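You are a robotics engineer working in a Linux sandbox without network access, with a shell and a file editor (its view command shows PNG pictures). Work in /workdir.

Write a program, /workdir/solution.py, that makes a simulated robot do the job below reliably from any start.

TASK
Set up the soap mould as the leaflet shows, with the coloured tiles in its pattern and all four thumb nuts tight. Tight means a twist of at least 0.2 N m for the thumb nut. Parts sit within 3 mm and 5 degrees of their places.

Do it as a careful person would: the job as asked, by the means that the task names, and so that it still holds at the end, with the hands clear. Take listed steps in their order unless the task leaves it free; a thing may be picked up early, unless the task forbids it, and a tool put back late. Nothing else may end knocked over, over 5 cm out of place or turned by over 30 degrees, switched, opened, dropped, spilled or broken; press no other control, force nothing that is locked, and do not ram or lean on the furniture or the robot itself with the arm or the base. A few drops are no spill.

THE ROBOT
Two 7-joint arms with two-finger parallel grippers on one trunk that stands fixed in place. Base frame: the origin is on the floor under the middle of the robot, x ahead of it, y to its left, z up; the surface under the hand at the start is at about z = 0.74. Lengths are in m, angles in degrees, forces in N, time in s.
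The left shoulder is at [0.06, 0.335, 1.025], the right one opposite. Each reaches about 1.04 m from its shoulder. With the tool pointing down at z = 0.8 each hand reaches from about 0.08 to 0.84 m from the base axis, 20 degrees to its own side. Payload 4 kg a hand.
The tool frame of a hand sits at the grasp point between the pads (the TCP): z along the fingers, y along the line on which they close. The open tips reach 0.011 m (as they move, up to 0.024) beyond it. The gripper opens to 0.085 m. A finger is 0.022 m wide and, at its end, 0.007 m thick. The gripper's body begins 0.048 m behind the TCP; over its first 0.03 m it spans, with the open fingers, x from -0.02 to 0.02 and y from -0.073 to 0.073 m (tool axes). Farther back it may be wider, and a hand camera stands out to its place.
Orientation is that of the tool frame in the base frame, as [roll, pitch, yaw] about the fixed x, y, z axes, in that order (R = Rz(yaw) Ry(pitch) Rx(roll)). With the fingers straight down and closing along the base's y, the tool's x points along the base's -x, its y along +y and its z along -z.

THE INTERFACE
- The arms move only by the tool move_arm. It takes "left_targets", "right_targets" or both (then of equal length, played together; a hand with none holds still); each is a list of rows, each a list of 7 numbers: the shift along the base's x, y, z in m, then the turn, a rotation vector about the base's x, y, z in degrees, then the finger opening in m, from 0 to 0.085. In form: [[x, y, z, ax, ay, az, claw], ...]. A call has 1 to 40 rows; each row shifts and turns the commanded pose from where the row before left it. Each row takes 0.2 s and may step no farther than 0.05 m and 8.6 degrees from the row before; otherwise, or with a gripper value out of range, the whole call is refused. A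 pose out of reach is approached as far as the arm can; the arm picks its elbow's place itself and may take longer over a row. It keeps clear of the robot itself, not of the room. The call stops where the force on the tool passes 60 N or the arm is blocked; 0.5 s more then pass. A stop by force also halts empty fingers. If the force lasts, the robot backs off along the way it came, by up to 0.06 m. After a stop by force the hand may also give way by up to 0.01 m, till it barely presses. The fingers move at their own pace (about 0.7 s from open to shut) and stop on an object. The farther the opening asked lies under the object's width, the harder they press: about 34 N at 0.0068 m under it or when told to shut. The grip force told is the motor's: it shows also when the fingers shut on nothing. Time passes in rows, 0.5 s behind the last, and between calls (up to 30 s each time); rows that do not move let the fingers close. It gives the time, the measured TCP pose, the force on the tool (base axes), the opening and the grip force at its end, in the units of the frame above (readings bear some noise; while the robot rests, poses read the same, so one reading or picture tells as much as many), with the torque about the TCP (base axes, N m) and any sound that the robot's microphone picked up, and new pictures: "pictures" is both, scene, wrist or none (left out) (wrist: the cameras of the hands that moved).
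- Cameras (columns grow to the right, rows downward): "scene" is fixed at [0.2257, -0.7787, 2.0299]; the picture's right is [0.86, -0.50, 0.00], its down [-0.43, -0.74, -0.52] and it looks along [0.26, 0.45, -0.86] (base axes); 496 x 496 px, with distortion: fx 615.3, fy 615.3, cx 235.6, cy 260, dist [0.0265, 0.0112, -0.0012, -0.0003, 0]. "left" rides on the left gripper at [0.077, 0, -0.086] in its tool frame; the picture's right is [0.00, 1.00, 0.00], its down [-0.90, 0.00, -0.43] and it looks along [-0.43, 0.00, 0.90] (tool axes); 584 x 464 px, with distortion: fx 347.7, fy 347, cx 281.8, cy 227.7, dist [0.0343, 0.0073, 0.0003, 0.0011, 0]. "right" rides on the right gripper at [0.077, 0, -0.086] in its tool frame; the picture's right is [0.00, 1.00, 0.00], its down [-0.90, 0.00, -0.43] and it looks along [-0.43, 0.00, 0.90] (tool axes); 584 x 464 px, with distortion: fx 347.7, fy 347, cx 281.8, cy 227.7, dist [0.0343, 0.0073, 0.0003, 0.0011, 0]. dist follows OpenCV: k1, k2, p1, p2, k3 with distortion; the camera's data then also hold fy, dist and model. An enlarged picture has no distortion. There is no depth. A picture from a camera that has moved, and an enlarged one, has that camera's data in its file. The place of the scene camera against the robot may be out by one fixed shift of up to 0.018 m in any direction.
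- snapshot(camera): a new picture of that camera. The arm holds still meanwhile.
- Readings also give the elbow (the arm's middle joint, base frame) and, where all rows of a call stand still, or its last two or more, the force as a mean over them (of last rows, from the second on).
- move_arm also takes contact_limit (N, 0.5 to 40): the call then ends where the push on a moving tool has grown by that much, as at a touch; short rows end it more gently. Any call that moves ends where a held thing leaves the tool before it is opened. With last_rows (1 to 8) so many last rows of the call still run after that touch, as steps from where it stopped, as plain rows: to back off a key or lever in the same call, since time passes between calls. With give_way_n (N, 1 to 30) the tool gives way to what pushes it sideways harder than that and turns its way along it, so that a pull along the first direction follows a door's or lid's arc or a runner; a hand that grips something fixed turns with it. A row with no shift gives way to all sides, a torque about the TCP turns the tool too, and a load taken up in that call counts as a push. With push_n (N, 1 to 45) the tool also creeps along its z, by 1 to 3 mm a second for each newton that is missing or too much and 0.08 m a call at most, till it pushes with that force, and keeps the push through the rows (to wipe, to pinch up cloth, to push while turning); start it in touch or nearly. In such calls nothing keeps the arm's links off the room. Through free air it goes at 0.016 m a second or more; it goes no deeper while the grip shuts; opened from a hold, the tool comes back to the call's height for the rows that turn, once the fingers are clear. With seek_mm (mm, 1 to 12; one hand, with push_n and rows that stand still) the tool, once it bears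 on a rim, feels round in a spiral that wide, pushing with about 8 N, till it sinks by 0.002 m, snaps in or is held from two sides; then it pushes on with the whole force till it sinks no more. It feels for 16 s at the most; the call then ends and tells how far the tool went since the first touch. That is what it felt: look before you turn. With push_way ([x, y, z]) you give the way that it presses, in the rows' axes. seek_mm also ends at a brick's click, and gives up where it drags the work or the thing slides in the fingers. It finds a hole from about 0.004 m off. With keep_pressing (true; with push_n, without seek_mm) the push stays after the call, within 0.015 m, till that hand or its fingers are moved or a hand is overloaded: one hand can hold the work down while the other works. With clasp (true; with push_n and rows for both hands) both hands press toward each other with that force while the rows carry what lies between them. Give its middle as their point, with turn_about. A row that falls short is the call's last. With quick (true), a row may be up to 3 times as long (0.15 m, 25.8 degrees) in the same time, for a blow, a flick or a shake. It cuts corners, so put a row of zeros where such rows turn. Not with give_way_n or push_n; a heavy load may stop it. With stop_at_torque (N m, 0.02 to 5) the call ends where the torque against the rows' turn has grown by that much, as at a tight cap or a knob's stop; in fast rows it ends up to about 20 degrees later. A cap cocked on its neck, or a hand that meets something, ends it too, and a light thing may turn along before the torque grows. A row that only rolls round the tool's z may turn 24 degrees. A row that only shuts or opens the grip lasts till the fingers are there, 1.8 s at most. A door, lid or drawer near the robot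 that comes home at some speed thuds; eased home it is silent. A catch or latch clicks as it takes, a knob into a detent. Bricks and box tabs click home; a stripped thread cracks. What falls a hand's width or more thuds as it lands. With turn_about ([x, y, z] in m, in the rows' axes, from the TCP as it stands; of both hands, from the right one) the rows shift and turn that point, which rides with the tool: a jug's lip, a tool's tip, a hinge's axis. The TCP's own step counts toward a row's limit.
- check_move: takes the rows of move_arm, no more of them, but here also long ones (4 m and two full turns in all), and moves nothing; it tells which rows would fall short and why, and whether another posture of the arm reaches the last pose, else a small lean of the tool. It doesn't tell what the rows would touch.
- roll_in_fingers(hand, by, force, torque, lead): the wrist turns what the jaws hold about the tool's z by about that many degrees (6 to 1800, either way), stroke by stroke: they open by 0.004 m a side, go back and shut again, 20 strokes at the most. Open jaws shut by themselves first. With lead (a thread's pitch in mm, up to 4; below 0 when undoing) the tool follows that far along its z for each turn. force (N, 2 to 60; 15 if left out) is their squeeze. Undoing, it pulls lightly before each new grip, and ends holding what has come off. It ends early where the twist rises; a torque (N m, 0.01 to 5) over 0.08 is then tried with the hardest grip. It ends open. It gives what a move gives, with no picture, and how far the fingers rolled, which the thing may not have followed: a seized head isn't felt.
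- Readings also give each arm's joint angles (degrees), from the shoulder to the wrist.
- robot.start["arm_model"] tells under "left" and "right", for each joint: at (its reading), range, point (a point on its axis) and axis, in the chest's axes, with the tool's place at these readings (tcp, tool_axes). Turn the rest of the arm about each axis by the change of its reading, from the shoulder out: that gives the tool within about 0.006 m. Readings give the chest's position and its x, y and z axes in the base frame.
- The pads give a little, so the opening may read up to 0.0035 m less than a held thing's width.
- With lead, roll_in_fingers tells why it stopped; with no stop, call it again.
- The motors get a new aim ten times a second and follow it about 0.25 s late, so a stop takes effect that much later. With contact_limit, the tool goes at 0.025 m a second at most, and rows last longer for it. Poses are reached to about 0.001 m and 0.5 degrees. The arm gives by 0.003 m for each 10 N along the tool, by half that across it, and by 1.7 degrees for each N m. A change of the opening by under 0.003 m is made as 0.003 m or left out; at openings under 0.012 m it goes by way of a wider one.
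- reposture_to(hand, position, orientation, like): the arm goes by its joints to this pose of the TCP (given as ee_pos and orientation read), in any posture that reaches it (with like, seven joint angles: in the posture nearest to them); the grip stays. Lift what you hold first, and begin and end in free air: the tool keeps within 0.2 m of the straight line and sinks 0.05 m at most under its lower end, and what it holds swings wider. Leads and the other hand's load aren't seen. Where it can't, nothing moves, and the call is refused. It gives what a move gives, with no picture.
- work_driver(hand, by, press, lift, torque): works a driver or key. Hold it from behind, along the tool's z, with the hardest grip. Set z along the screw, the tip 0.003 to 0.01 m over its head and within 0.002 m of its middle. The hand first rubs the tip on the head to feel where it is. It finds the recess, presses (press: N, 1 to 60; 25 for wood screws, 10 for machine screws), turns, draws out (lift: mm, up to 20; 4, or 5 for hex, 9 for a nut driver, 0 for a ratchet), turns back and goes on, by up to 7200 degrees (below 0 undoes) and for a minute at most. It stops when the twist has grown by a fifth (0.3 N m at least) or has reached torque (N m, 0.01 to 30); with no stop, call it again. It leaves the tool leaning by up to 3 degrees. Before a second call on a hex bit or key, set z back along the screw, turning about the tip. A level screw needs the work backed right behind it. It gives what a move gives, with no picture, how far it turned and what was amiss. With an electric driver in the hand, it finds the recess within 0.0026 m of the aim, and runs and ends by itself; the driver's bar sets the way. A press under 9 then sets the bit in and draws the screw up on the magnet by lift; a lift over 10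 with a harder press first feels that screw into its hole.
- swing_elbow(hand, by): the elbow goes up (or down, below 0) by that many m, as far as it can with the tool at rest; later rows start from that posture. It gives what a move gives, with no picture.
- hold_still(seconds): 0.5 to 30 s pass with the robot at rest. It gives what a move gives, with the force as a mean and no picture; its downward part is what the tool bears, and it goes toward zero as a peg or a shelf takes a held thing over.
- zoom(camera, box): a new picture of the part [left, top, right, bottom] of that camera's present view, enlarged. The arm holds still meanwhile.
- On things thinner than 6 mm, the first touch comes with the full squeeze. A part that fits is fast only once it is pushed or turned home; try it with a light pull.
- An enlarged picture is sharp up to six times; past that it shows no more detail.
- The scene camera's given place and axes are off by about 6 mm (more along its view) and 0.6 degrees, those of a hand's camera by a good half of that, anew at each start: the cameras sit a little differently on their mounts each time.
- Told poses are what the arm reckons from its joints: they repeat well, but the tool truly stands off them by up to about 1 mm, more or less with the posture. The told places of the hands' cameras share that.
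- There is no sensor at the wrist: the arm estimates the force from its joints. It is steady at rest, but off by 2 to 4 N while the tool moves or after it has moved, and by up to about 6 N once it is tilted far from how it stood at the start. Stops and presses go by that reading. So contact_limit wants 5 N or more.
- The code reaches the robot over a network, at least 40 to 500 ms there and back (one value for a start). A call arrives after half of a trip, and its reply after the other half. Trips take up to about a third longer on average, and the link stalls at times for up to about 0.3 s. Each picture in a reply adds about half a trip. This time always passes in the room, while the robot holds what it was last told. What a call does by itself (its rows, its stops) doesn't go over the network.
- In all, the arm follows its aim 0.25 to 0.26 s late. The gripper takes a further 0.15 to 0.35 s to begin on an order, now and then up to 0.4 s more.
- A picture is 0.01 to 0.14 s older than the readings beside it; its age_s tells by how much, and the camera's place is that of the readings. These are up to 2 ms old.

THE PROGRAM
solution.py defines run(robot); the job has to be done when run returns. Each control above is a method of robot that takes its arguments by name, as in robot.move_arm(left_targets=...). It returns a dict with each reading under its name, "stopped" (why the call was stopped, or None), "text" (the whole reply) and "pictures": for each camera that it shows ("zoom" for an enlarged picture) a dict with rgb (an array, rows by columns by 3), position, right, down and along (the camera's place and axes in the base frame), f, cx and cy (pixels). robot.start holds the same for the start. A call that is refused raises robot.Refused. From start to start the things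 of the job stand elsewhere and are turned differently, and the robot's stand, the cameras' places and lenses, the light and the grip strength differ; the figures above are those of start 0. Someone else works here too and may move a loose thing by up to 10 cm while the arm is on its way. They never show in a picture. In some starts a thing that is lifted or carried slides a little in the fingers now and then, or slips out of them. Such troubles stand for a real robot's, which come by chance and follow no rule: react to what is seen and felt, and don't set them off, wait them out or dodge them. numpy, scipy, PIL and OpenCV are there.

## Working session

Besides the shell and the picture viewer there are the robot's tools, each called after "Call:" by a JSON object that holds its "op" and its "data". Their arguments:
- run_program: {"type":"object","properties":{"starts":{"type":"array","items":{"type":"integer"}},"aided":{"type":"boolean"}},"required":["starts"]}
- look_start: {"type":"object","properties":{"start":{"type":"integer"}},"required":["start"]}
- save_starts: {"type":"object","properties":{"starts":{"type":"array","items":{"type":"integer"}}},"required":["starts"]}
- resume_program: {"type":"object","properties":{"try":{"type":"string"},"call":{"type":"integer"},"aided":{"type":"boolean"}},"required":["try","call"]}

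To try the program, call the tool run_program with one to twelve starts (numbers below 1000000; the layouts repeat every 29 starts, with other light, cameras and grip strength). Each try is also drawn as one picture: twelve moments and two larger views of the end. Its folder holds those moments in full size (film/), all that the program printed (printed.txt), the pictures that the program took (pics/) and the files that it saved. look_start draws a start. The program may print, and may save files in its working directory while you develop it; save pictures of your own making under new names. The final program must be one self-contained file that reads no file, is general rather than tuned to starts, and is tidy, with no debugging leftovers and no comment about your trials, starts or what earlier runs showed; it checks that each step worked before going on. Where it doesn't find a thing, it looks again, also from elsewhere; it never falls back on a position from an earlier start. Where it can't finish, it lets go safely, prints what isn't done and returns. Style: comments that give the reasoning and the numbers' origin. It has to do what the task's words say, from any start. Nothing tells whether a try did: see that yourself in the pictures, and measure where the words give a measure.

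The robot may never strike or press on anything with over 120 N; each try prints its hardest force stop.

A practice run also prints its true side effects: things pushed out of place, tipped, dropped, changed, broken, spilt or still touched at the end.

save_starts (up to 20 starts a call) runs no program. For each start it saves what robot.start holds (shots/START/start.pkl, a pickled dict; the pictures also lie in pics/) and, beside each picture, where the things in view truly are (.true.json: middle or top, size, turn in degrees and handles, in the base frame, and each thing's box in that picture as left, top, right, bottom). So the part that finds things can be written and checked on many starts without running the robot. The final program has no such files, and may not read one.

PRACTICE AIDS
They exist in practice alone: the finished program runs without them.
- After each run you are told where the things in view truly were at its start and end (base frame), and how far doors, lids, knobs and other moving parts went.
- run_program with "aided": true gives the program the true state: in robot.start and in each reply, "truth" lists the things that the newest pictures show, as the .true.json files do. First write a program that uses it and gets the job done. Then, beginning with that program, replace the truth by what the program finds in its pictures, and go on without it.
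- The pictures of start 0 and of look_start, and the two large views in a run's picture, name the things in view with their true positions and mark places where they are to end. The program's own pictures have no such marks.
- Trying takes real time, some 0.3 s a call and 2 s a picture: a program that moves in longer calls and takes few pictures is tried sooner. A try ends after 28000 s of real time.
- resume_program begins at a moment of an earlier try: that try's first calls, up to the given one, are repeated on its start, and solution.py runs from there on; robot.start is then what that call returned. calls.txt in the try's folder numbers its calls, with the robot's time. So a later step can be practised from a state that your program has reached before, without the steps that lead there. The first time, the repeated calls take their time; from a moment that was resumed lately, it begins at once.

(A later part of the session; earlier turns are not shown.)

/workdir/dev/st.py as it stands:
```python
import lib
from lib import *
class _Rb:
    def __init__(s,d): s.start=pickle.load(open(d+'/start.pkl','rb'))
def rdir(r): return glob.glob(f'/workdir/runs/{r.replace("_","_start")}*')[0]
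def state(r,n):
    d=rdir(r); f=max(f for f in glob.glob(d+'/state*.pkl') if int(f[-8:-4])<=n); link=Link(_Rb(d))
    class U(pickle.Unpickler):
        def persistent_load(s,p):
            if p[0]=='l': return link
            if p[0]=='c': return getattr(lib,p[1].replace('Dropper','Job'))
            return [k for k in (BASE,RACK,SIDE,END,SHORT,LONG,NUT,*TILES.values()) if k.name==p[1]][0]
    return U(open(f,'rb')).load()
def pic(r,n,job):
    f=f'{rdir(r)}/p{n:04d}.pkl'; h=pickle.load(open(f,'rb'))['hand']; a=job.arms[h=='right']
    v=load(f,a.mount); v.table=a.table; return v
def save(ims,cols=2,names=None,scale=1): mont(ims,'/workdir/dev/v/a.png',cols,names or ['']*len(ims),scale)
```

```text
           ~~~~~~~~~^^^^^^^^^^^^^^^^^^^^^^^^^^^^^^^^^^^^^^^^^^^^^^^^^^^^^^^^^^
  File "solution.py", line 953, in play
    if self.part is not None and self.claw == 0 and (self.opening < 2 * MM or "left the" in str(stopped)):
                                                                                                ^^^^^^^
UnboundLocalError: cannot access local variable 'stopped' where it is not associated with a value

start 111: the program crashed; ended at 431 s after 224 calls; force stops 0; side effects: none; picture: runs/026_start111/film.png
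truly, at the start (base frame, m): soap mould base middle [0.539, 0.104, 0.772], turned -173.0 degrees; mould tile middle [0.784, -0.03, 0.749], turned 149.0 degrees; mould tile middle [0.483, -0.274, 0.749], turned 16.0 degrees; mould tile middle [0.712, -0.35, 0.749], turned -66.0 degrees; mould tile middle [0.502, -0.181, 0.749], turned 19.0 degrees; mould tile middle [0.426, -0.072, 0.749], turned -89.0 degrees; mould tile middle [0.711, -0.101, 0.749], turned 91.0 degrees; mould tile middle [0.494, -0.097, 0.749], turned 176.0 degrees; mould tile middle [0.556, -0.424, 0.749], turned -137.0 degrees; grooved side middle [0.47, 0.402, 0.76], turned -89.0 degrees; grooved side middle [0.405, 0.372, 0.76], turned 84.0 degrees; end board middle [0.714, 0.532, 0.76], turned -86.0 degrees; end board middle [0.747, 0.207, 0.76], turned 135.0 degrees; short divider middle [0.648, 0.401, 0.768], turned -5.0 degrees; short divider middle [0.644, 0.359, 0.768], turned -5.0 degrees; short divider middle [0.641, 0.317, 0.768], turned -5.0 degrees
truly, at the end (base frame, m): soap mould base middle [0.539, 0.104, 0.772], turned -173.0 degrees; mould tile middle [0.467, 0.126, 0.761], turned -172.0 degrees; mould tile middle [0.512, 0.132, 0.761], turned -172.0 degrees; mould tile middle [0.52, 0.071, 0.761], turned 7.0 degrees; mould tile middle [0.603, 0.144, 0.761], turned 8.0 degrees; mould tile middle [0.475, 0.065, 0.761], turned 8.0 degrees; mould tile middle [0.557, 0.138, 0.761], turned -173.0 degrees; mould tile middle [0.566, 0.077, 0.761], turned -173.0 degrees; mould tile middle [0.611, 0.083, 0.761], turned 8.0 degrees; grooved side middle [0.548, 0.034, 0.775], turned -173.0 degrees; grooved side middle [0.52, 0.24, 0.76], turned 0.0 degrees; end board middle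 [0.714, 0.532, 0.76], turned -86.0 degrees; end board middle [0.747, 0.207, 0.76], turned 135.0 degrees; short divider middle [0.648, 0.401, 0.768], turned -5.0 degrees; short divider middle [0.644, 0.359, 0.768], turned -5.0 degrees; short divider middle [0.641, 0.317, 0.768], turned -5.0 degrees
pink tile at (-69, -31) mm on the base: dropped
Traceback (most recent call last):
  File "solution.py", line 2272, in run
    try: _run(_spy)
         ~~~~^^^^^^
  File "solution.py", line 2235, in run
    job.fill(slot)
    ~~~~~~~~^^^^^^
  File "solution.py", line 2147, in fill
    self.advance(slot)
    ~~~~~~~~~~~~^^^^^^
  File "solution.py", line 1952, in advance
    self.insert(arm, seat, 1.0 if slot.tries % 2 else 1.6)
    ~~~~~~~~~~~^^^^^^^^^^^^^^^^^^^^^^^^^^^^^^^^^^^^^^^^^^^
  File "solution.py", line 2001, in insert
    self.hover(arm, seat, entry + 0.018, aside)
    ~~~~~~~~~~^^^^^^^^^^^^^^^^^^^^^^^^^^^^^^^^^
  File "solution.py", line 2209, in hover
    arm.move(*poses[:max(0, n - 6)])
    ~~~~~~~~^^^^^^^^^^^^^^^^^^^^^^^^
  File "solution.py", line 986, in move
    stopped = self.go(*poses, **options)
  File "solution.py", line 967, in go
    return self.play(rows + [[0, 0, 0, 0, 0, 0, self.claw]] * rest, **options)
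           ~~~~~~~~~^^^^^^^^^^^^^^^^^^^^^^^^^^^^^^^^^^^^^^^^^^^^^^^^^^^^^^^^^^
  File "solution.py", line 953, in play
    if self.part is not None and self.claw == 0 and (self.opening < 2 * MM or "left the" in str(stopped)):
                                                                                                ^^^^^^^
UnboundLocalError: cannot access local variable 'stopped' where it is not associated with a value

start 112: the program ran to its end; ended at 715 s after 301 calls; force stops 0; side effects: sm base on the floor; sm tile0 on the floor; sm tile1 on the floor; sm tile2 on the floor; sm tile3 on the floor; sm tile4 on the floor; picture: runs/026_start112/film.png
truly, at the start (base frame, m): soap mould base middle [0.649, 0.073, 0.772], turned -90.0 degrees; mould tile middle [0.494, 0.02, 0.749], turned -112.0 degrees; mould tile middle [0.686, -0.14, 0.749], turned -146.0 degrees; mould tile middle [0.505, -0.421, 0.749], turned -157.0 degrees; mould tile middle [0.425, 0.125, 0.749], turned 47.0 degrees; mould tile middle [0.503, -0.075, 0.749], turned -65.0 degrees; mould tile middle [0.764, -0.315, 0.749], turned 67.0 degrees; mould tile middle [0.444, -0.231, 0.749], turned 154.0 degrees; mould tile middle [0.662, -0.218, 0.749], turned -76.0 degrees; grooved side middle [0.486, 0.403, 0.76], turned -61.0 degrees; grooved side middle [0.389, 0.334, 0.76], turned 88.0 degrees; end board middle [0.503, 0.138, 0.76], turned -11.0 degrees; end board middle [0.666, 0.503, 0.76], turned -82.0 degrees; short divider middle [0.705, 0.378, 0.768], turned 10.0 degrees; short divider middle [0.712, 0.337, 0.768], turned 10.0 degrees; short divider middle [0.719, 0.295, 0.768], turned 10.0 degrees
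truly, at the end (base frame, m): soap mould base middle [0.46, 0.144, 0.032], turned -57.0 degrees; mould tile middle [0.265, -0.44, 0.009], turned 127.0 degrees; mould tile middle [0.247, 0.049, 0.009], turned -136.0 degrees; grooved side middle [0.5, 0.02, 0.76], turned -90.0 degrees; grooved side middle [0.397, 0.175, 0.025], turned 129.0 degrees; end board middle [0.433, 0.13, 0.745], turned -7.0 degrees; end board middle [0.666, 0.503, 0.76], turned -82.0 degrees; short divider middle [0.705, 0.378, 0.768], turned 10.0 degrees; short divider middle [0.712, 0.337, 0.768], turned 10.0 degrees; short divider middle [0.719, 0.295, 0.768], turned 10.0 degrees; long divider middle [0.61, 0.361, 0.768], turned -80.0 degrees; thumb nut middle [0.409, -0.064, 0.747], turned 179.0 degrees; thumb nut middle [0.581, -0.443, 0.747], turned -1.0 degrees; thumb nut middle [0.547, -0.215, 0.747], turned 129.0 degrees; thumb nut middle [0.857, -0.235, 0.747], turned -33.0 degrees; slotted holder middle [0.678, 0.374, 0.75], turned -80.0 degrees
grooved side at (0, 70) mm on the base: dropped
grooved side at (0, 70) mm on the base: the left arm was stopped: stopped in row 4 (left hand): the arm was blocked; the commanded pose is now the measured one
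grooved side at (0, 70) mm on the base: the left arm was stopped: stopped in row 1 (left hand): the held thing left the tool; the commanded pose is now the measured one
grooved side at (0, 70) mm on the base: the grooved side is nowhere to be seen
grooved side at (0, 70) mm on the base: the grooved side stands the other way round
grooved side at (0, 70) mm on the base: the base is no longer where it was
grooved side at (0, 70) mm on the base: the base is nowhere to be seen
grooved side at (0, 70) mm on the base: the base is nowhere to be seen
grooved side at (0, 70) mm on the base: the base is nowhere to be seen
grooved side at (0, 70) mm on the base: the base is nowhere to be seen
Given up: the grooved side at (0, 70) mm on the base could not be fitted.

start 113: the program crashed; ended at 591 s after 265 calls; force stops 0; side effects: none; picture: runs/026_start113/film.png
truly, at the start (base frame, m): soap mould base middle [0.46, 0.049, 0.772], turned 172.0 degrees; mould tile middle [0.602, -0.113, 0.749], turned 107.0 degrees; mould tile middle [0.26, -0.392, 0.749], turned -90.0 degrees; mould tile middle [0.588, -0.316, 0.749], turned -108.0 degrees; mould tile middle [0.316, -0.25, 0.749], turned 136.0 degrees; mould tile middle [0.429, -0.239, 0.749], turned -57.0 degrees; mould tile middle [0.477, -0.112, 0.749], turned -90.0 degrees; mould tile middle [0.282, -0.141, 0.749], turned -170.0 degrees; mould tile middle [0.374, -0.12, 0.749], turned -109.0 degrees; grooved side middle [0.278, 0.174, 0.76], turned -89.0 degrees; grooved side middle [0.343, 0.394, 0.76], turned -95.0 degrees; end board middle [0.506, 0.485, 0.764], turned 146.0 degrees; end board middle [0.541, 0.379, 0.768], turned -75.0 degrees; short divider middle [0.552, 0.339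, 0.768], turned 15.0 degrees; short divider middle [0.562, 0.298, 0.768], turned 15.0 degrees; short divider middle [0.573, 0.257, 0.768], turned 15.0 degrees
truly, at the end (base frame, m): soap mould base middle [0.46, 0.049, 0.772], turned 172.0 degrees; mould tile middle [0.396, 0.089, 0.761], turned 172.0 degrees; mould tile middle [0.442, 0.083, 0.761], turned -8.0 degrees; mould tile middle [0.487, 0.077, 0.761], turned -8.0 degrees; mould tile middle [0.532, 0.07, 0.761], turned 172.0 degrees; mould tile middle [0.387, 0.028, 0.761], turned -8.0 degrees; mould tile middle [0.433, 0.022, 0.761], turned -8.0 degrees; mould tile middle [0.478, 0.016, 0.761], turned 172.0 degrees; mould tile middle [0.523, 0.009, 0.761], turned -8.0 degrees; grooved side middle [0.45, -0.021, 0.775], turned 172.0 degrees; grooved side middle [0.47, 0.119, 0.775], turned -8.0 degrees; end board middle [0.402, 0.22, 0.76], turned 60.0 degrees; end board middle [0.555, 0.034, 0.775], turned 172.0 degrees; short divider middle [0.552, 0.339, 0.768], turned 15.0 degrees; short divider middle [0.562, 0.298, 0.768], turned 15.0 degrees; short divider middle [0.573, 0.257, 0.768], turned 15.0 degrees
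pink tile at (69, 31) mm on the base: dropped
Traceback (most recent call last):
  File "solution.py", line 2272, in run
    try: _run(_spy)
         ~~~~^^^^^^
  File "solution.py", line 2235, in run
    job.fill(slot)
    ~~~~~~~~^^^^^^
  File "solution.py", line 2147, in fill
    self.advance(slot)
    ~~~~~~~~~~~~^^^^^^
  File "solution.py", line 1952, in advance
    self.insert(arm, seat, 1.0 if slot.tries % 2 else 1.6)
    ~~~~~~~~~~~^^^^^^^^^^^^^^^^^^^^^^^^^^^^^^^^^^^^^^^^^^^
  File "solution.py", line 2001, in insert
    self.hover(arm, seat, entry + 0.018, aside)
    ~~~~~~~~~~^^^^^^^^^^^^^^^^^^^^^^^^^^^^^^^^^
  File "solution.py", line 2209, in hover
    arm.move(*poses[:max(0, n - 6)])
    ~~~~~~~~^^^^^^^^^^^^^^^^^^^^^^^^
  File "solution.py", line 986, in move
    stopped = self.go(*poses, **options)
  File "solution.py", line 967, in go
    return self.play(rows + [[0, 0, 0, 0, 0, 0, self.claw]] * rest, **options)
           ~~~~~~~~~^^^^^^^^^^^^^^^^^^^^^^^^^^^^^^^^^^^^^^^^^^^^^^^^^^^^^^^^^^
  File "solution.py", line 953, in play
    if self.part is not None and self.claw == 0 and (self.opening < 2 * MM or "left the" in str(stopped)):
                                                                                                ^^^^^^^
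UnboundLocalError: cannot access local variable 'stopped' where it is not associated with a value

start 114: the program crashed; ended at 468 s after 204 calls; force stops 0; side effects: none; picture: runs/026_start114/film.png
truly, at the start (base frame, m): soap mould base middle [0.578, -0.089, 0.772], turned -95.0 degrees; mould tile middle [0.512, -0.483, 0.749], turned -87.0 degrees; mould tile middle [0.443, -0.307, 0.749], turned -8.0 degrees; mould tile middle [0.402, -0.479, 0.749], turned -146.0 degrees; mould tile middle [0.597, -0.28, 0.749], turned -111.0 degrees; mould tile middle [0.549, -0.562, 0.749], turned 164.0 degrees; mould tile middle [0.657, -0.36, 0.749], turned -120.0 degrees; mould tile middle [0.43, -0.393, 0.749], turned 64.0 degrees; mould tile middle [0.555, -0.388, 0.749], turned -81.0 degrees; grooved side middle [0.482, 0.2, 0.76], turned -90.0 degrees; grooved side middle [0.402, 0.269, 0.76], turned 89.0 degrees; end board middle [0.721, 0.313, 0.76], turned -174.0 degrees; end board middle [0.448, 0.202, 0.76], turned -6.0 degrees; short divider middle [0.623, 0.231, 0.768], turned 0.0 degrees; short divider middle [0.623, 0.189, 0.768], turned 0.0 degrees; short divider middle [0.623, 0.147, 0.768], turned 0.0 degrees
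truly, at the end (base frame, m): soap mould base middle [0.578, -0.089, 0.772], turned -95.0 degrees; mould tile middle [0.615, -0.023, 0.761], turned -94.0 degrees; mould tile middle [0.545, -0.11, 0.761], turned -95.0 degrees; mould tile middle [0.607, -0.114, 0.761], turned -95.0 degrees; mould tile middle [0.603, -0.161, 0.761], turned -95.0 degrees; mould tile middle [0.553, -0.019, 0.761], turned -95.0 degrees; mould tile middle [0.549, -0.064, 0.761], turned -95.0 degrees; mould tile middle [0.611, -0.069, 0.761], turned 85.0 degrees; mould tile middle [0.542, -0.155, 0.761], turned -95.0 degrees; grooved side middle [0.4, 0.12, 0.76], turned -90.0 degrees; grooved side middle [0.648, -0.095, 0.775], turned -95.0 degrees; end board middle [0.721, 0.313, 0.76], turned -174.0 degrees; end board middle [0.448, 0.202, 0.76], turned -6.0 degrees; short divider middle [0.623, 0.231, 0.768], turned 0.0 degrees; short divider middle [0.623, 0.189, 0.768], turned 0.0 degrees; short divider middle [0.623, 0.147, 0.768], turned 0.0 degrees
blue tile at (-23, 31) mm on the base: dropped
Traceback (most recent call last):
  File "solution.py", line 2272, in run
    try: _run(_spy)
         ~~~~^^^^^^
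  File "solution.py", line 2235, in run
    job.fill(slot)
    ~~~~~~~~^^^^^^
  File "solution.py", line 2147, in fill
    self.advance(slot)
    ~~~~~~~~~~~~^^^^^^
  File "solution.py", line 1952, in advance
    self.insert(arm, seat, 1.0 if slot.tries % 2 else 1.6)
    ~~~~~~~~~~~^^^^^^^^^^^^^^^^^^^^^^^^^^^^^^^^^^^^^^^^^^^
  File "solution.py", line 2001, in insert
    self.hover(arm, seat, entry + 0.018, aside)
    ~~~~~~~~~~^^^^^^^^^^^^^^^^^^^^^^^^^^^^^^^^^
  File "solution.py", line 2209, in hover
    arm.move(*poses[:max(0, n - 6)])
    ~~~~~~~~^^^^^^^^^^^^^^^^^^^^^^^^
  File "solution.py", line 986, in move
    stopped = self.go(*poses, **options)
  File "solution.py", line 967, in go
    return self.play(rows + [[0, 0, 0, 0, 0, 0, self.claw]] * rest, **options)
           ~~~~~~~~~^^^^^^^^^^^^^^^^^^^^^^^^^^^^^^^^^^^^^^^^^^^^^^^^^^^^^^^^^^
  File "solution.py", line 953, in play
    if self.part is not None and self.claw == 0 and (self.opening < 2 * MM or "left the" in str(stopped)):
                                                                                                ^^^^^^^
UnboundLocalError: cannot access local variable 'stopped' where it is not associated with a value

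start 115: the program crashed; ended at 350 s after 186 calls; force stops 0; side effects: none; picture: runs/026_start115/film.png
truly, at the start (base frame, m): soap mould base middle [0.71, -0.053, 0.772], turned -85.0 degrees; mould tile middle [0.947, -0.513, 0.749], turned 136.0 degrees; mould tile middle [0.657, -0.337, 0.749], turned -92.0 degrees; mould tile middle [0.535, -0.312, 0.749], turned 158.0 degrees; mould tile middle [0.743, -0.513, 0.749], turned -43.0 degrees; mould tile middle [0.866, -0.358, 0.749], turned -163.0 degrees; mould tile middle [0.609, -0.254, 0.749], turned -156.0 degrees; mould tile middle [0.561, -0.473, 0.749], turned -91.0 degrees; mould tile middle [0.555, -0.106, 0.749], turned -25.0 degrees; grooved side middle [0.572, 0.292, 0.76], turned -98.0 degrees; grooved side middle [0.5, 0.292, 0.76], turned 89.0 degrees; end board middle [0.763, 0.318, 0.768], turned -96.0 degrees; end board middle [0.874, 0.015, 0.76], turned -10.0 degrees; short divider middle [0.754, 0.233, 0.768], turned -6.0 degrees; short divider middle [0.75, 0.191, 0.768], turned -6.0 degrees; short divider middle [0.746, 0.149, 0.768], turned -6.0 degrees
truly, at the end (base frame, m): soap mould base middle [0.71, -0.053, 0.772], turned -85.0 degrees; mould tile middle [0.735, 0.02, 0.761], turned 95.0 degrees; mould tile middle [0.738, -0.026, 0.761], turned -85.0 degrees; mould tile middle [0.677, -0.033, 0.761], turned 96.0 degrees; mould tile middle [0.672, 0.013, 0.761], turned -84.0 degrees; mould tile middle [0.747, -0.119, 0.761], turned -85.0 degrees; mould tile middle [0.743, -0.073, 0.761], turned -85.0 degrees; mould tile middle [0.682, -0.079, 0.761], turned -85.0 degrees; mould tile middle [0.686, -0.125, 0.761], turned -85.0 degrees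; grooved side middle [0.572, 0.292, 0.76], turned -98.0 degrees; grooved side middle [0.521, 0.119, 0.76], turned -90.0 degrees; end board middle [0.763, 0.318, 0.768], turned -96.0 degrees; end board middle [0.874, 0.015, 0.76], turned -10.0 degrees; short divider middle [0.754, 0.233, 0.768], turned -6.0 degrees; short divider middle [0.75, 0.191, 0.768], turned -6.0 degrees; short divider middle [0.746, 0.149, 0.768], turned -6.0 degrees
Traceback (most recent call last):
  File "solution.py", line 2272, in run
    try: _run(_spy)
         ~~~~^^^^^^
  File "solution.py", line 2235, in run
    job.fill(slot)
    ~~~~~~~~^^^^^^
  File "solution.py", line 2147, in fill
    self.advance(slot)
    ~~~~~~~~~~~~^^^^^^
  File "solution.py", line 1952, in advance
    self.insert(arm, seat, 1.0 if slot.tries % 2 else 1.6)
    ~~~~~~~~~~~^^^^^^^^^^^^^^^^^^^^^^^^^^^^^^^^^^^^^^^^^^^
  File "solution.py", line 2001, in insert
    self.hover(arm, seat, entry + 0.018, aside)
    ~~~~~~~~~~^^^^^^^^^^^^^^^^^^^^^^^^^^^^^^^^^
  File "solution.py", line 2209, in hover
    arm.move(*poses[:max(0, n - 6)])
    ~~~~~~~~^^^^^^^^^^^^^^^^^^^^^^^^
  File "solution.py", line 986, in move
    stopped = self.go(*poses, **options)
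  File "solution.py", line 967, in go
    return self.play(rows + [[0, 0, 0, 0, 0, 0, self.claw]] * rest, **options)
           ~~~~~~~~~^^^^^^^^^^^^^^^^^^^^^^^^^^^^^^^^^^^^^^^^^^^^^^^^^^^^^^^^^^
  File "solution.py", line 953, in play
    if self.part is not None and self.claw == 0 and (self.opening < 2 * MM or "left the" in str(stopped)):
                                                                                                ^^^^^^^
UnboundLocalError: cannot access local variable 'stopped' where it is not associated with a value
```

```bash
cd /workdir/dev; ./ev 026_112 150 260 200 | head -60
```

```text
152  seated yellow tile [0.83, -0.58, 1.01, -0.6, -0.33, 0.21] 0.9826 115
152  ===== pick grooved side left 0 True 0.02
155  sight [0.18, -0.45, 0.0, 0.0, 0.0, 0.18] [1.0, 0.73]
158  grip 0.0201 [-0.66, -0.4, 0.1, 0.3, -0.0, -0.13]
162  ===== DROP grooved side 1.0055 [0.72, 0.07, 0.85] [-0.18, 69.86, 114.94]
162  TROUBLE dropped
178  inspect grooved side [0.14, -0.03, -0.28, 0.29, 0.03, -0.01]
178  seated grooved side [-0.68, 0.45, 0.3, 0.18, 0.9, 0.07] 0.5405 827
178  ===== pick grooved side left 12 True 0.02
180  sight [-0.13, -0.13, -0.0, 0.0, -0.0, 0.06] [0.97, 0.69]
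183  grip 0.0201 [0.04, 0.17, 0.15, 0.13, 0.21, 0.23]
185  TROUBLE the left arm was stopped: stopped in row 4 (left hand): the arm was blocked; the commanded pose is now the measured one
185  set down grooved side [0.44, 0.14, 0.74] 90.0
191  stands [4.84, 3.65, 0.0, 0.0, 0.0, 3.4] 0.4498
192  TROUBLE the left arm was stopped: stopped in row 1 (left hand): the held thing left the tool; the commanded pose is now the measured one
238  TROUBLE the grooved side is nowhere to be seen
255  inspect end board [0.49, 0.0, 39.91, 0.0, 179.9, -0.0]
255  ===== pick grooved side left 12 True 0.02
257  sight [-0.27, 0.04, 0.0, -0.0, -0.0, -179.99] [0.79, 0.98]
257  TROUBLE the grooved side stands the other way round
257  ===== pick grooved side left 0 True 0.02
259  sight [-0.38, 0.18, 0.0, 0.0, 0.0, -0.05] [0.99, 0.79]
```

View /workdir/runs/026_start112/film.png

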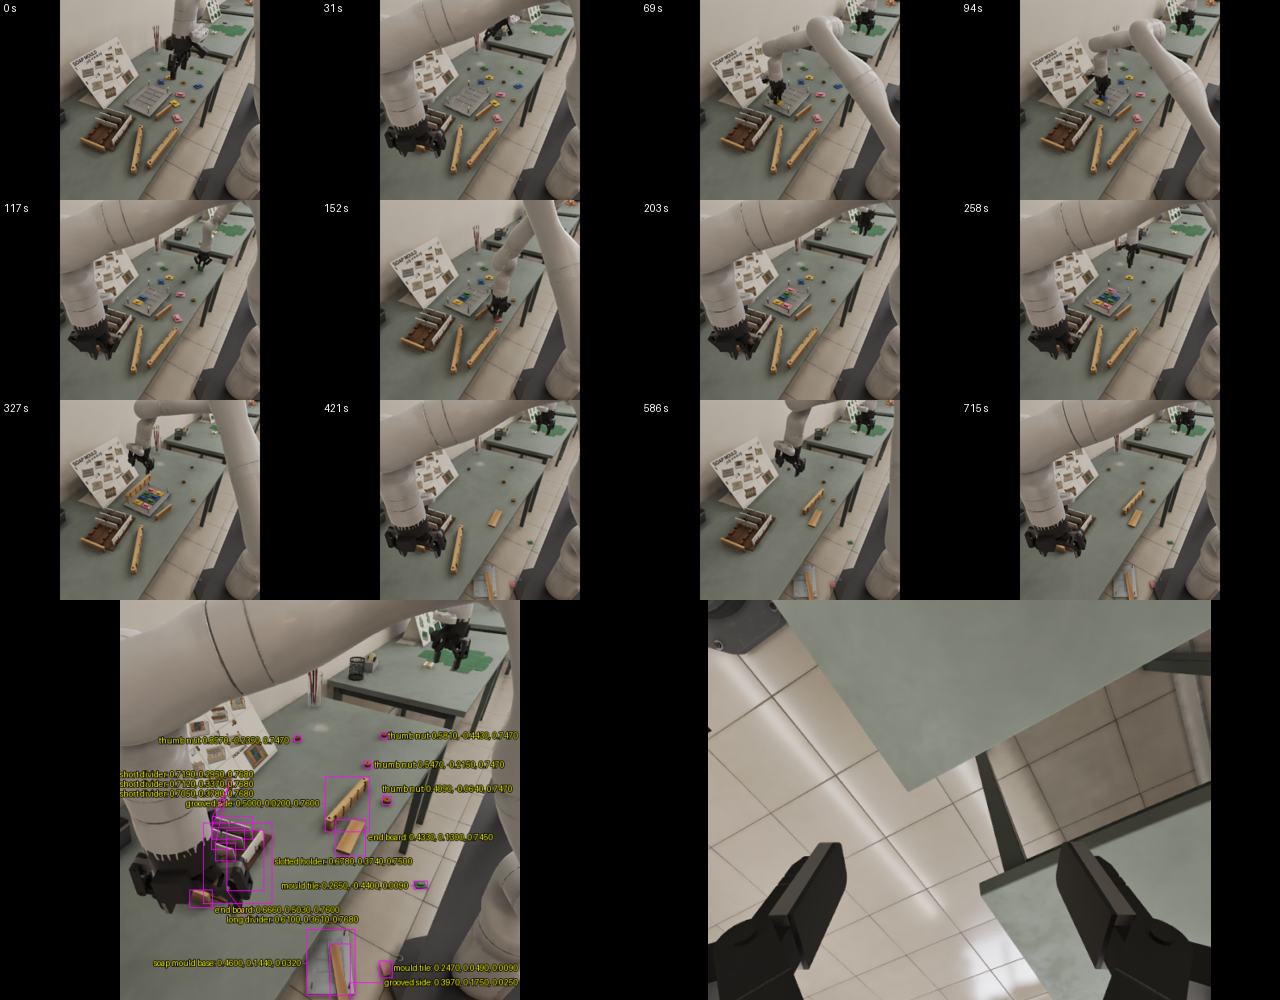

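```bash
cd /workdir/dev; ./lg 026_112 160 193 230; cat > t_a.py <<'E'
from st import *
job=state('026_112',160); ims=[];names=[]
for f in sorted(glob.glob(rdir('026_112')+'/p*.pkl')):
    n=int(f[-8:-4])
    if 172<=n<=192: ims.append(pic('026_112',n,job).rgb.astype(np.uint8)); names.append(str(n))
save(ims,3,names,.75)
E
python t_a.py
```

```text
160 t=301.0 {left: 21} -> [0.6539, 0.1585, 0.9012] [179.8, -0.2, -50.9] F[-0.2, 0.4, -1.1] w0.0201 g44.4  
161 t=303.3 {left: 6} -> [0.7179, 0.0966, 0.8769] [179.8, -0.1, -89.9] F[0.3, -1.0, -0.3] w0.0321 g0.1  
162 t=304.5 {left: 1} -> [0.7179, 0.0966, 0.877] [179.8, -0.1, -89.8] F[0.2, -1.0, -0.4] w0.0 g34.8 
   # ===== DROP grooved side 1.0055 [0.72, 0.07, 0.85] [-0.18, 69.86, 114.94]
   # TROUBLE dropped
163 t=307.6 {left: 12} -> [0.6055, 0.0702, 0.9919] [-168.1, 9.4, -149.2] F[-1.0, -0.3, -0.3] w0.0852 g0.1 
164 t=309.2 swing_elbow {hand: left, by: 0.3} -> [0.6056, 0.07, 0.9918] [-168.1, 9.4, -149.2] F[-1.7, 0.3, -0.4] w0.0852 g0.1  {left hand out of reach, approached as far as the arm can: row 1}
   # elbow [16.1, 33.4, -17.4, 74.3, 13.6, 59.1, 115.2] [26.59, 32.31, 0.0, 74.29, 1.58, 58.35, 122.94]
165 t=309.2 snapshot {camera: left} -> [0.6056, 0.07, 0.9918] [-168.1, 9.4, -149.2] F[-1.7, 0.3, -0.4] w0.0852 g0.1 
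166 t=313.6 {left: 18} -> [0.7001, 0.0714, 1.0152] [-177.7, -14.7, -30.4] F[-2.6, 0.4, 0.4] w0.0852 g0.0 
167 t=313.6 snapshot {camera: left} -> [0.7001, 0.0714, 1.0152] [-177.7, -14.7, -30.4] F[-2.6, 0.4, 0.4] w0.0852 g0.0 
168 t=318.0 {left: 18} -> [0.6537, 0.1552, 0.9959] [165.8, 5.2, 89.5] F[-0.1, -0.8, 0.1] w0.0852 g0.0 
169 t=319.1 swing_elbow {hand: left, by: 0.3} -> [0.6541, 0.155, 0.9964] [165.8, 5.2, 89.5] F[-0.6, 0.1, -0.4] w0.0852 g0.0  {left hand out of reach, approached as far as the arm can: row 1}
   # elbow [31.6, 35.4, 29.4, 71.4, -21.8, 63.0, -91.6] [16.36, 34.08, 0.0, 70.29, -1.15, 60.56, -106.07]
170 t=319.1 snapshot {camera: left} -> [0.6541, 0.155, 0.9964] [165.8, 5.2, 89.5] F[-0.6, 0.1, -0.4] w0.0852 g0.0 
   #     flips grooved side [0.57, 0.64]
   #     flips grooved side [0.95, 0.77]
   #     flips grooved side [0.75, 0.77]
   #     flips grooved side [0.69, 0.71]
   #     flips grooved side [0.5, 0.46]
   #     flips grooved side [0.95, 0.77]
   #     flips grooved side [0.75, 0.7]
   #   located grooved side 2.56 [0.72, 0.07, 0.8] [-0.08, -0.05, 1.0] 5
171 t=326.5 {left: 4} -> [0.6783, 0.1039, 0.9664] [166.3, 5.4, 89.5] F[-1.5, -0.5, 0.6] w0.0852 g0.2 
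172 t=327.8 swing_elbow {hand: left, by: 0.3} -> [0.6783, 0.1039, 0.9669] [166.2, 5.4, 89.5] F[-1.3, -0.1, -0.5] w0.0852 g0.1  {left hand out of reach, approached as far as the arm can: row 1}
   # elbow [27.7, 41.0, 16.4, 63.9, -13.5, 61.9, -101.8] [20.36, 41.0, 0.0, 63.01, -0.32, 61.19, -110.4]
173 t=327.8 snapshot {camera: left} -> [0.6783, 0.1039, 0.9669] [166.2, 5.4, 89.5] F[-1.3, -0.1, -0.5] w0.0852 g0.1 
174 t=332.2 {left: 18} -> [0.6899, 0.0837, 0.9717] [-177.8, -14.5, -30.1] F[-0.7, -0.6, 1.0] w0.0852 g0.0 
175 t=332.2 snapshot {camera: left} -> [0.6899, 0.0837, 0.9717] [-177.8, -14.5, -30.1] F[-0.7, -0.6, 1.0] w0.0852 g0.0 
176 t=336.6 {left: 18} -> [0.6661, 0.0813, 0.9653] [-168.4, 9.0, -149.3] F[1.2, -0.6, -0.1] w0.0852 g0.1 
177 t=338.1 swing_elbow {hand: left, by: 0.3} -> [0.6662, 0.0818, 0.9655] [-168.3, 9.0, -149.2] F[-0.1, 0.7, -1.5] w0.0852 g0.1  {left hand out of reach, approached as far as the arm can: row 1}
   # elbow [13.1, 41.9, -18.8, 64.0, 15.2, 61.4, 118.8] [22.74, 40.65, 0.0, 63.93, 0.18, 60.7, 127.31]
178 t=338.1 snapshot {camera: left} -> [0.6662, 0.0818, 0.9655] [-168.3, 9.0, -149.2] F[-0.1, 0.7, -1.5] w0.0852 g0.1 
   #     flips grooved side [0.96, 0.75]
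   #     flips grooved side [0.96, 0.75]
   #     flips grooved side [0.72, 0.96]
   #     flips grooved side [0.68, 0.68]
   #     flips grooved side [0.53, 0.4]
   #     flips grooved side [0.96, 0.75]
   #     flips grooved side [0.96, 0.75]
   #   located grooved side 2.55 [0.72, 0.07, 0.8] [-0.08, -0.04, 1.0] 5
   # inspect grooved side [0.14, -0.03, -0.28, 0.29, 0.03, -0.01]
   # base [-0.54, 0.74, 1.18, 0.0, 0.0, 0.11] 0.9548 3874
   # seated grooved side [-0.68, 0.45, 0.3, 0.18, 0.9, 0.07] 0.5405 827
   # ===== pick grooved side left 12 True 0.02
179 t=347.6 {left: 12} -> [0.7155, 0.0783, 0.9022] [-177.5, -16.5, -91.3] F[-0.9, -0.9, -0.5] w0.0345 g0.2 
180 t=347.6 snapshot {camera: left} -> [0.7155, 0.0783, 0.9022] [-177.5, -16.5, -91.3] F[-0.9, -0.9, -0.5] w0.0345 g0.2 
   # sight [-0.13, -0.13, -0.0, 0.0, -0.0, 0.06] [0.97, 0.69]
181 t=349.1 {left: 3} -> [0.7149, 0.0788, 0.8746] [-177.5, -16.5, -91.4] F[-1.9, -0.8, 0.6] w0.0345 g0.0 
182 t=351.1 {left: 1, contact_limit: 10} -> [0.7158, 0.0782, 0.8392] [-177.5, -16.5, -91.4] F[-1.7, -1.3, 1.7] w0.0345 g0.1  
183 t=352.6 {left: 1} -> [0.7154, 0.0784, 0.8393] [-177.3, -16.9, -91.4] F[-2.6, -0.8, 1.2] w0.0201 g44.6 
   # grip 0.0201 [0.04, 0.17, 0.15, 0.13, 0.21, 0.23]
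184 t=353.8 {left: 3} -> [0.7133, 0.0784, 0.8447] [-177.8, -16.7, -91.0] F[-1.5, -0.8, -12.7] w0.0201 g44.7  
185 t=355.7 {left: 4} -> [0.7169, 0.081, 0.8517] [178.0, -11.3, -89.6] F[0.9, -0.2, -10.1] w0.0201 g44.3 stopped in row 4 (left hand): the arm was blocked
   # TROUBLE the left arm was stopped: stopped in row 4 (left hand): the arm was blocked
   # set down grooved side [0.44, 0.14, 0.74] 90.0
186 t=358.6 {left: 10} -> [0.4388, 0.1414, 0.8832] [-179.3, -12.1, -89.2] F[-2.9, 0.0, -10.7] w0.0237 g44.3 
187 t=359.6 {left: 2} -> [0.445, 0.1412, 0.833] [-179.4, -12.0, -90.7] F[-1.3, 5.0, 34.3] w0.0204 g44.3  {stops so far: 1}
188 t=362.4 {left: 11, contact_limit: 8} -> [0.4466, 0.1394, 0.8015] [-178.9, -12.4, -90.6] F[0.4, 2.2, 34.2] w0.0201 g44.9  {stops so far: 1}
   # touch [5.98, -6.6, -17.01, 0.97, 0.41, 0.58]
189 t=365.2 {left: 1} -> [0.4479, 0.1374, 0.8129] [-175.2, -12.8, -91.2] F[-2.9, -0.9, 0.2] w0.0339 g0.3 
190 t=366.9 {left: 3} -> [0.4387, 0.1419, 0.8383] [-175.3, -12.8, -90.5] F[-3.1, 2.0, -4.8] w0.0327 g4.3  {stops so far: 1}
191 t=366.9 snapshot {camera: left} -> [0.4387, 0.1419, 0.8383] [-175.3, -12.8, -90.5] F[-3.1, 2.0, -4.8] w0.0327 g4.3 
   # stands [4.84, 3.65, 0.0, 0.0, 0.0, 3.4] 0.4498
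192 t=368.6 {left: 1} -> [0.4358, 0.1434, 0.8593] [-175.0, -12.8, -89.9] F[-2.1, 1.4, 0.4] w0.0357 g5.1 stopped in row 1 (left hand): the held thing left the tool
   # TROUBLE the left arm was stopped: stopped in row 1 (left hand): the held thing left the tool
193 t=371.5 {left: 11} -> [0.4708, 0.0639, 1.0025] [165.0, -1.0, -120.4] F[1.7, -0.7, -0.3] w0.0852 g0.1 
```

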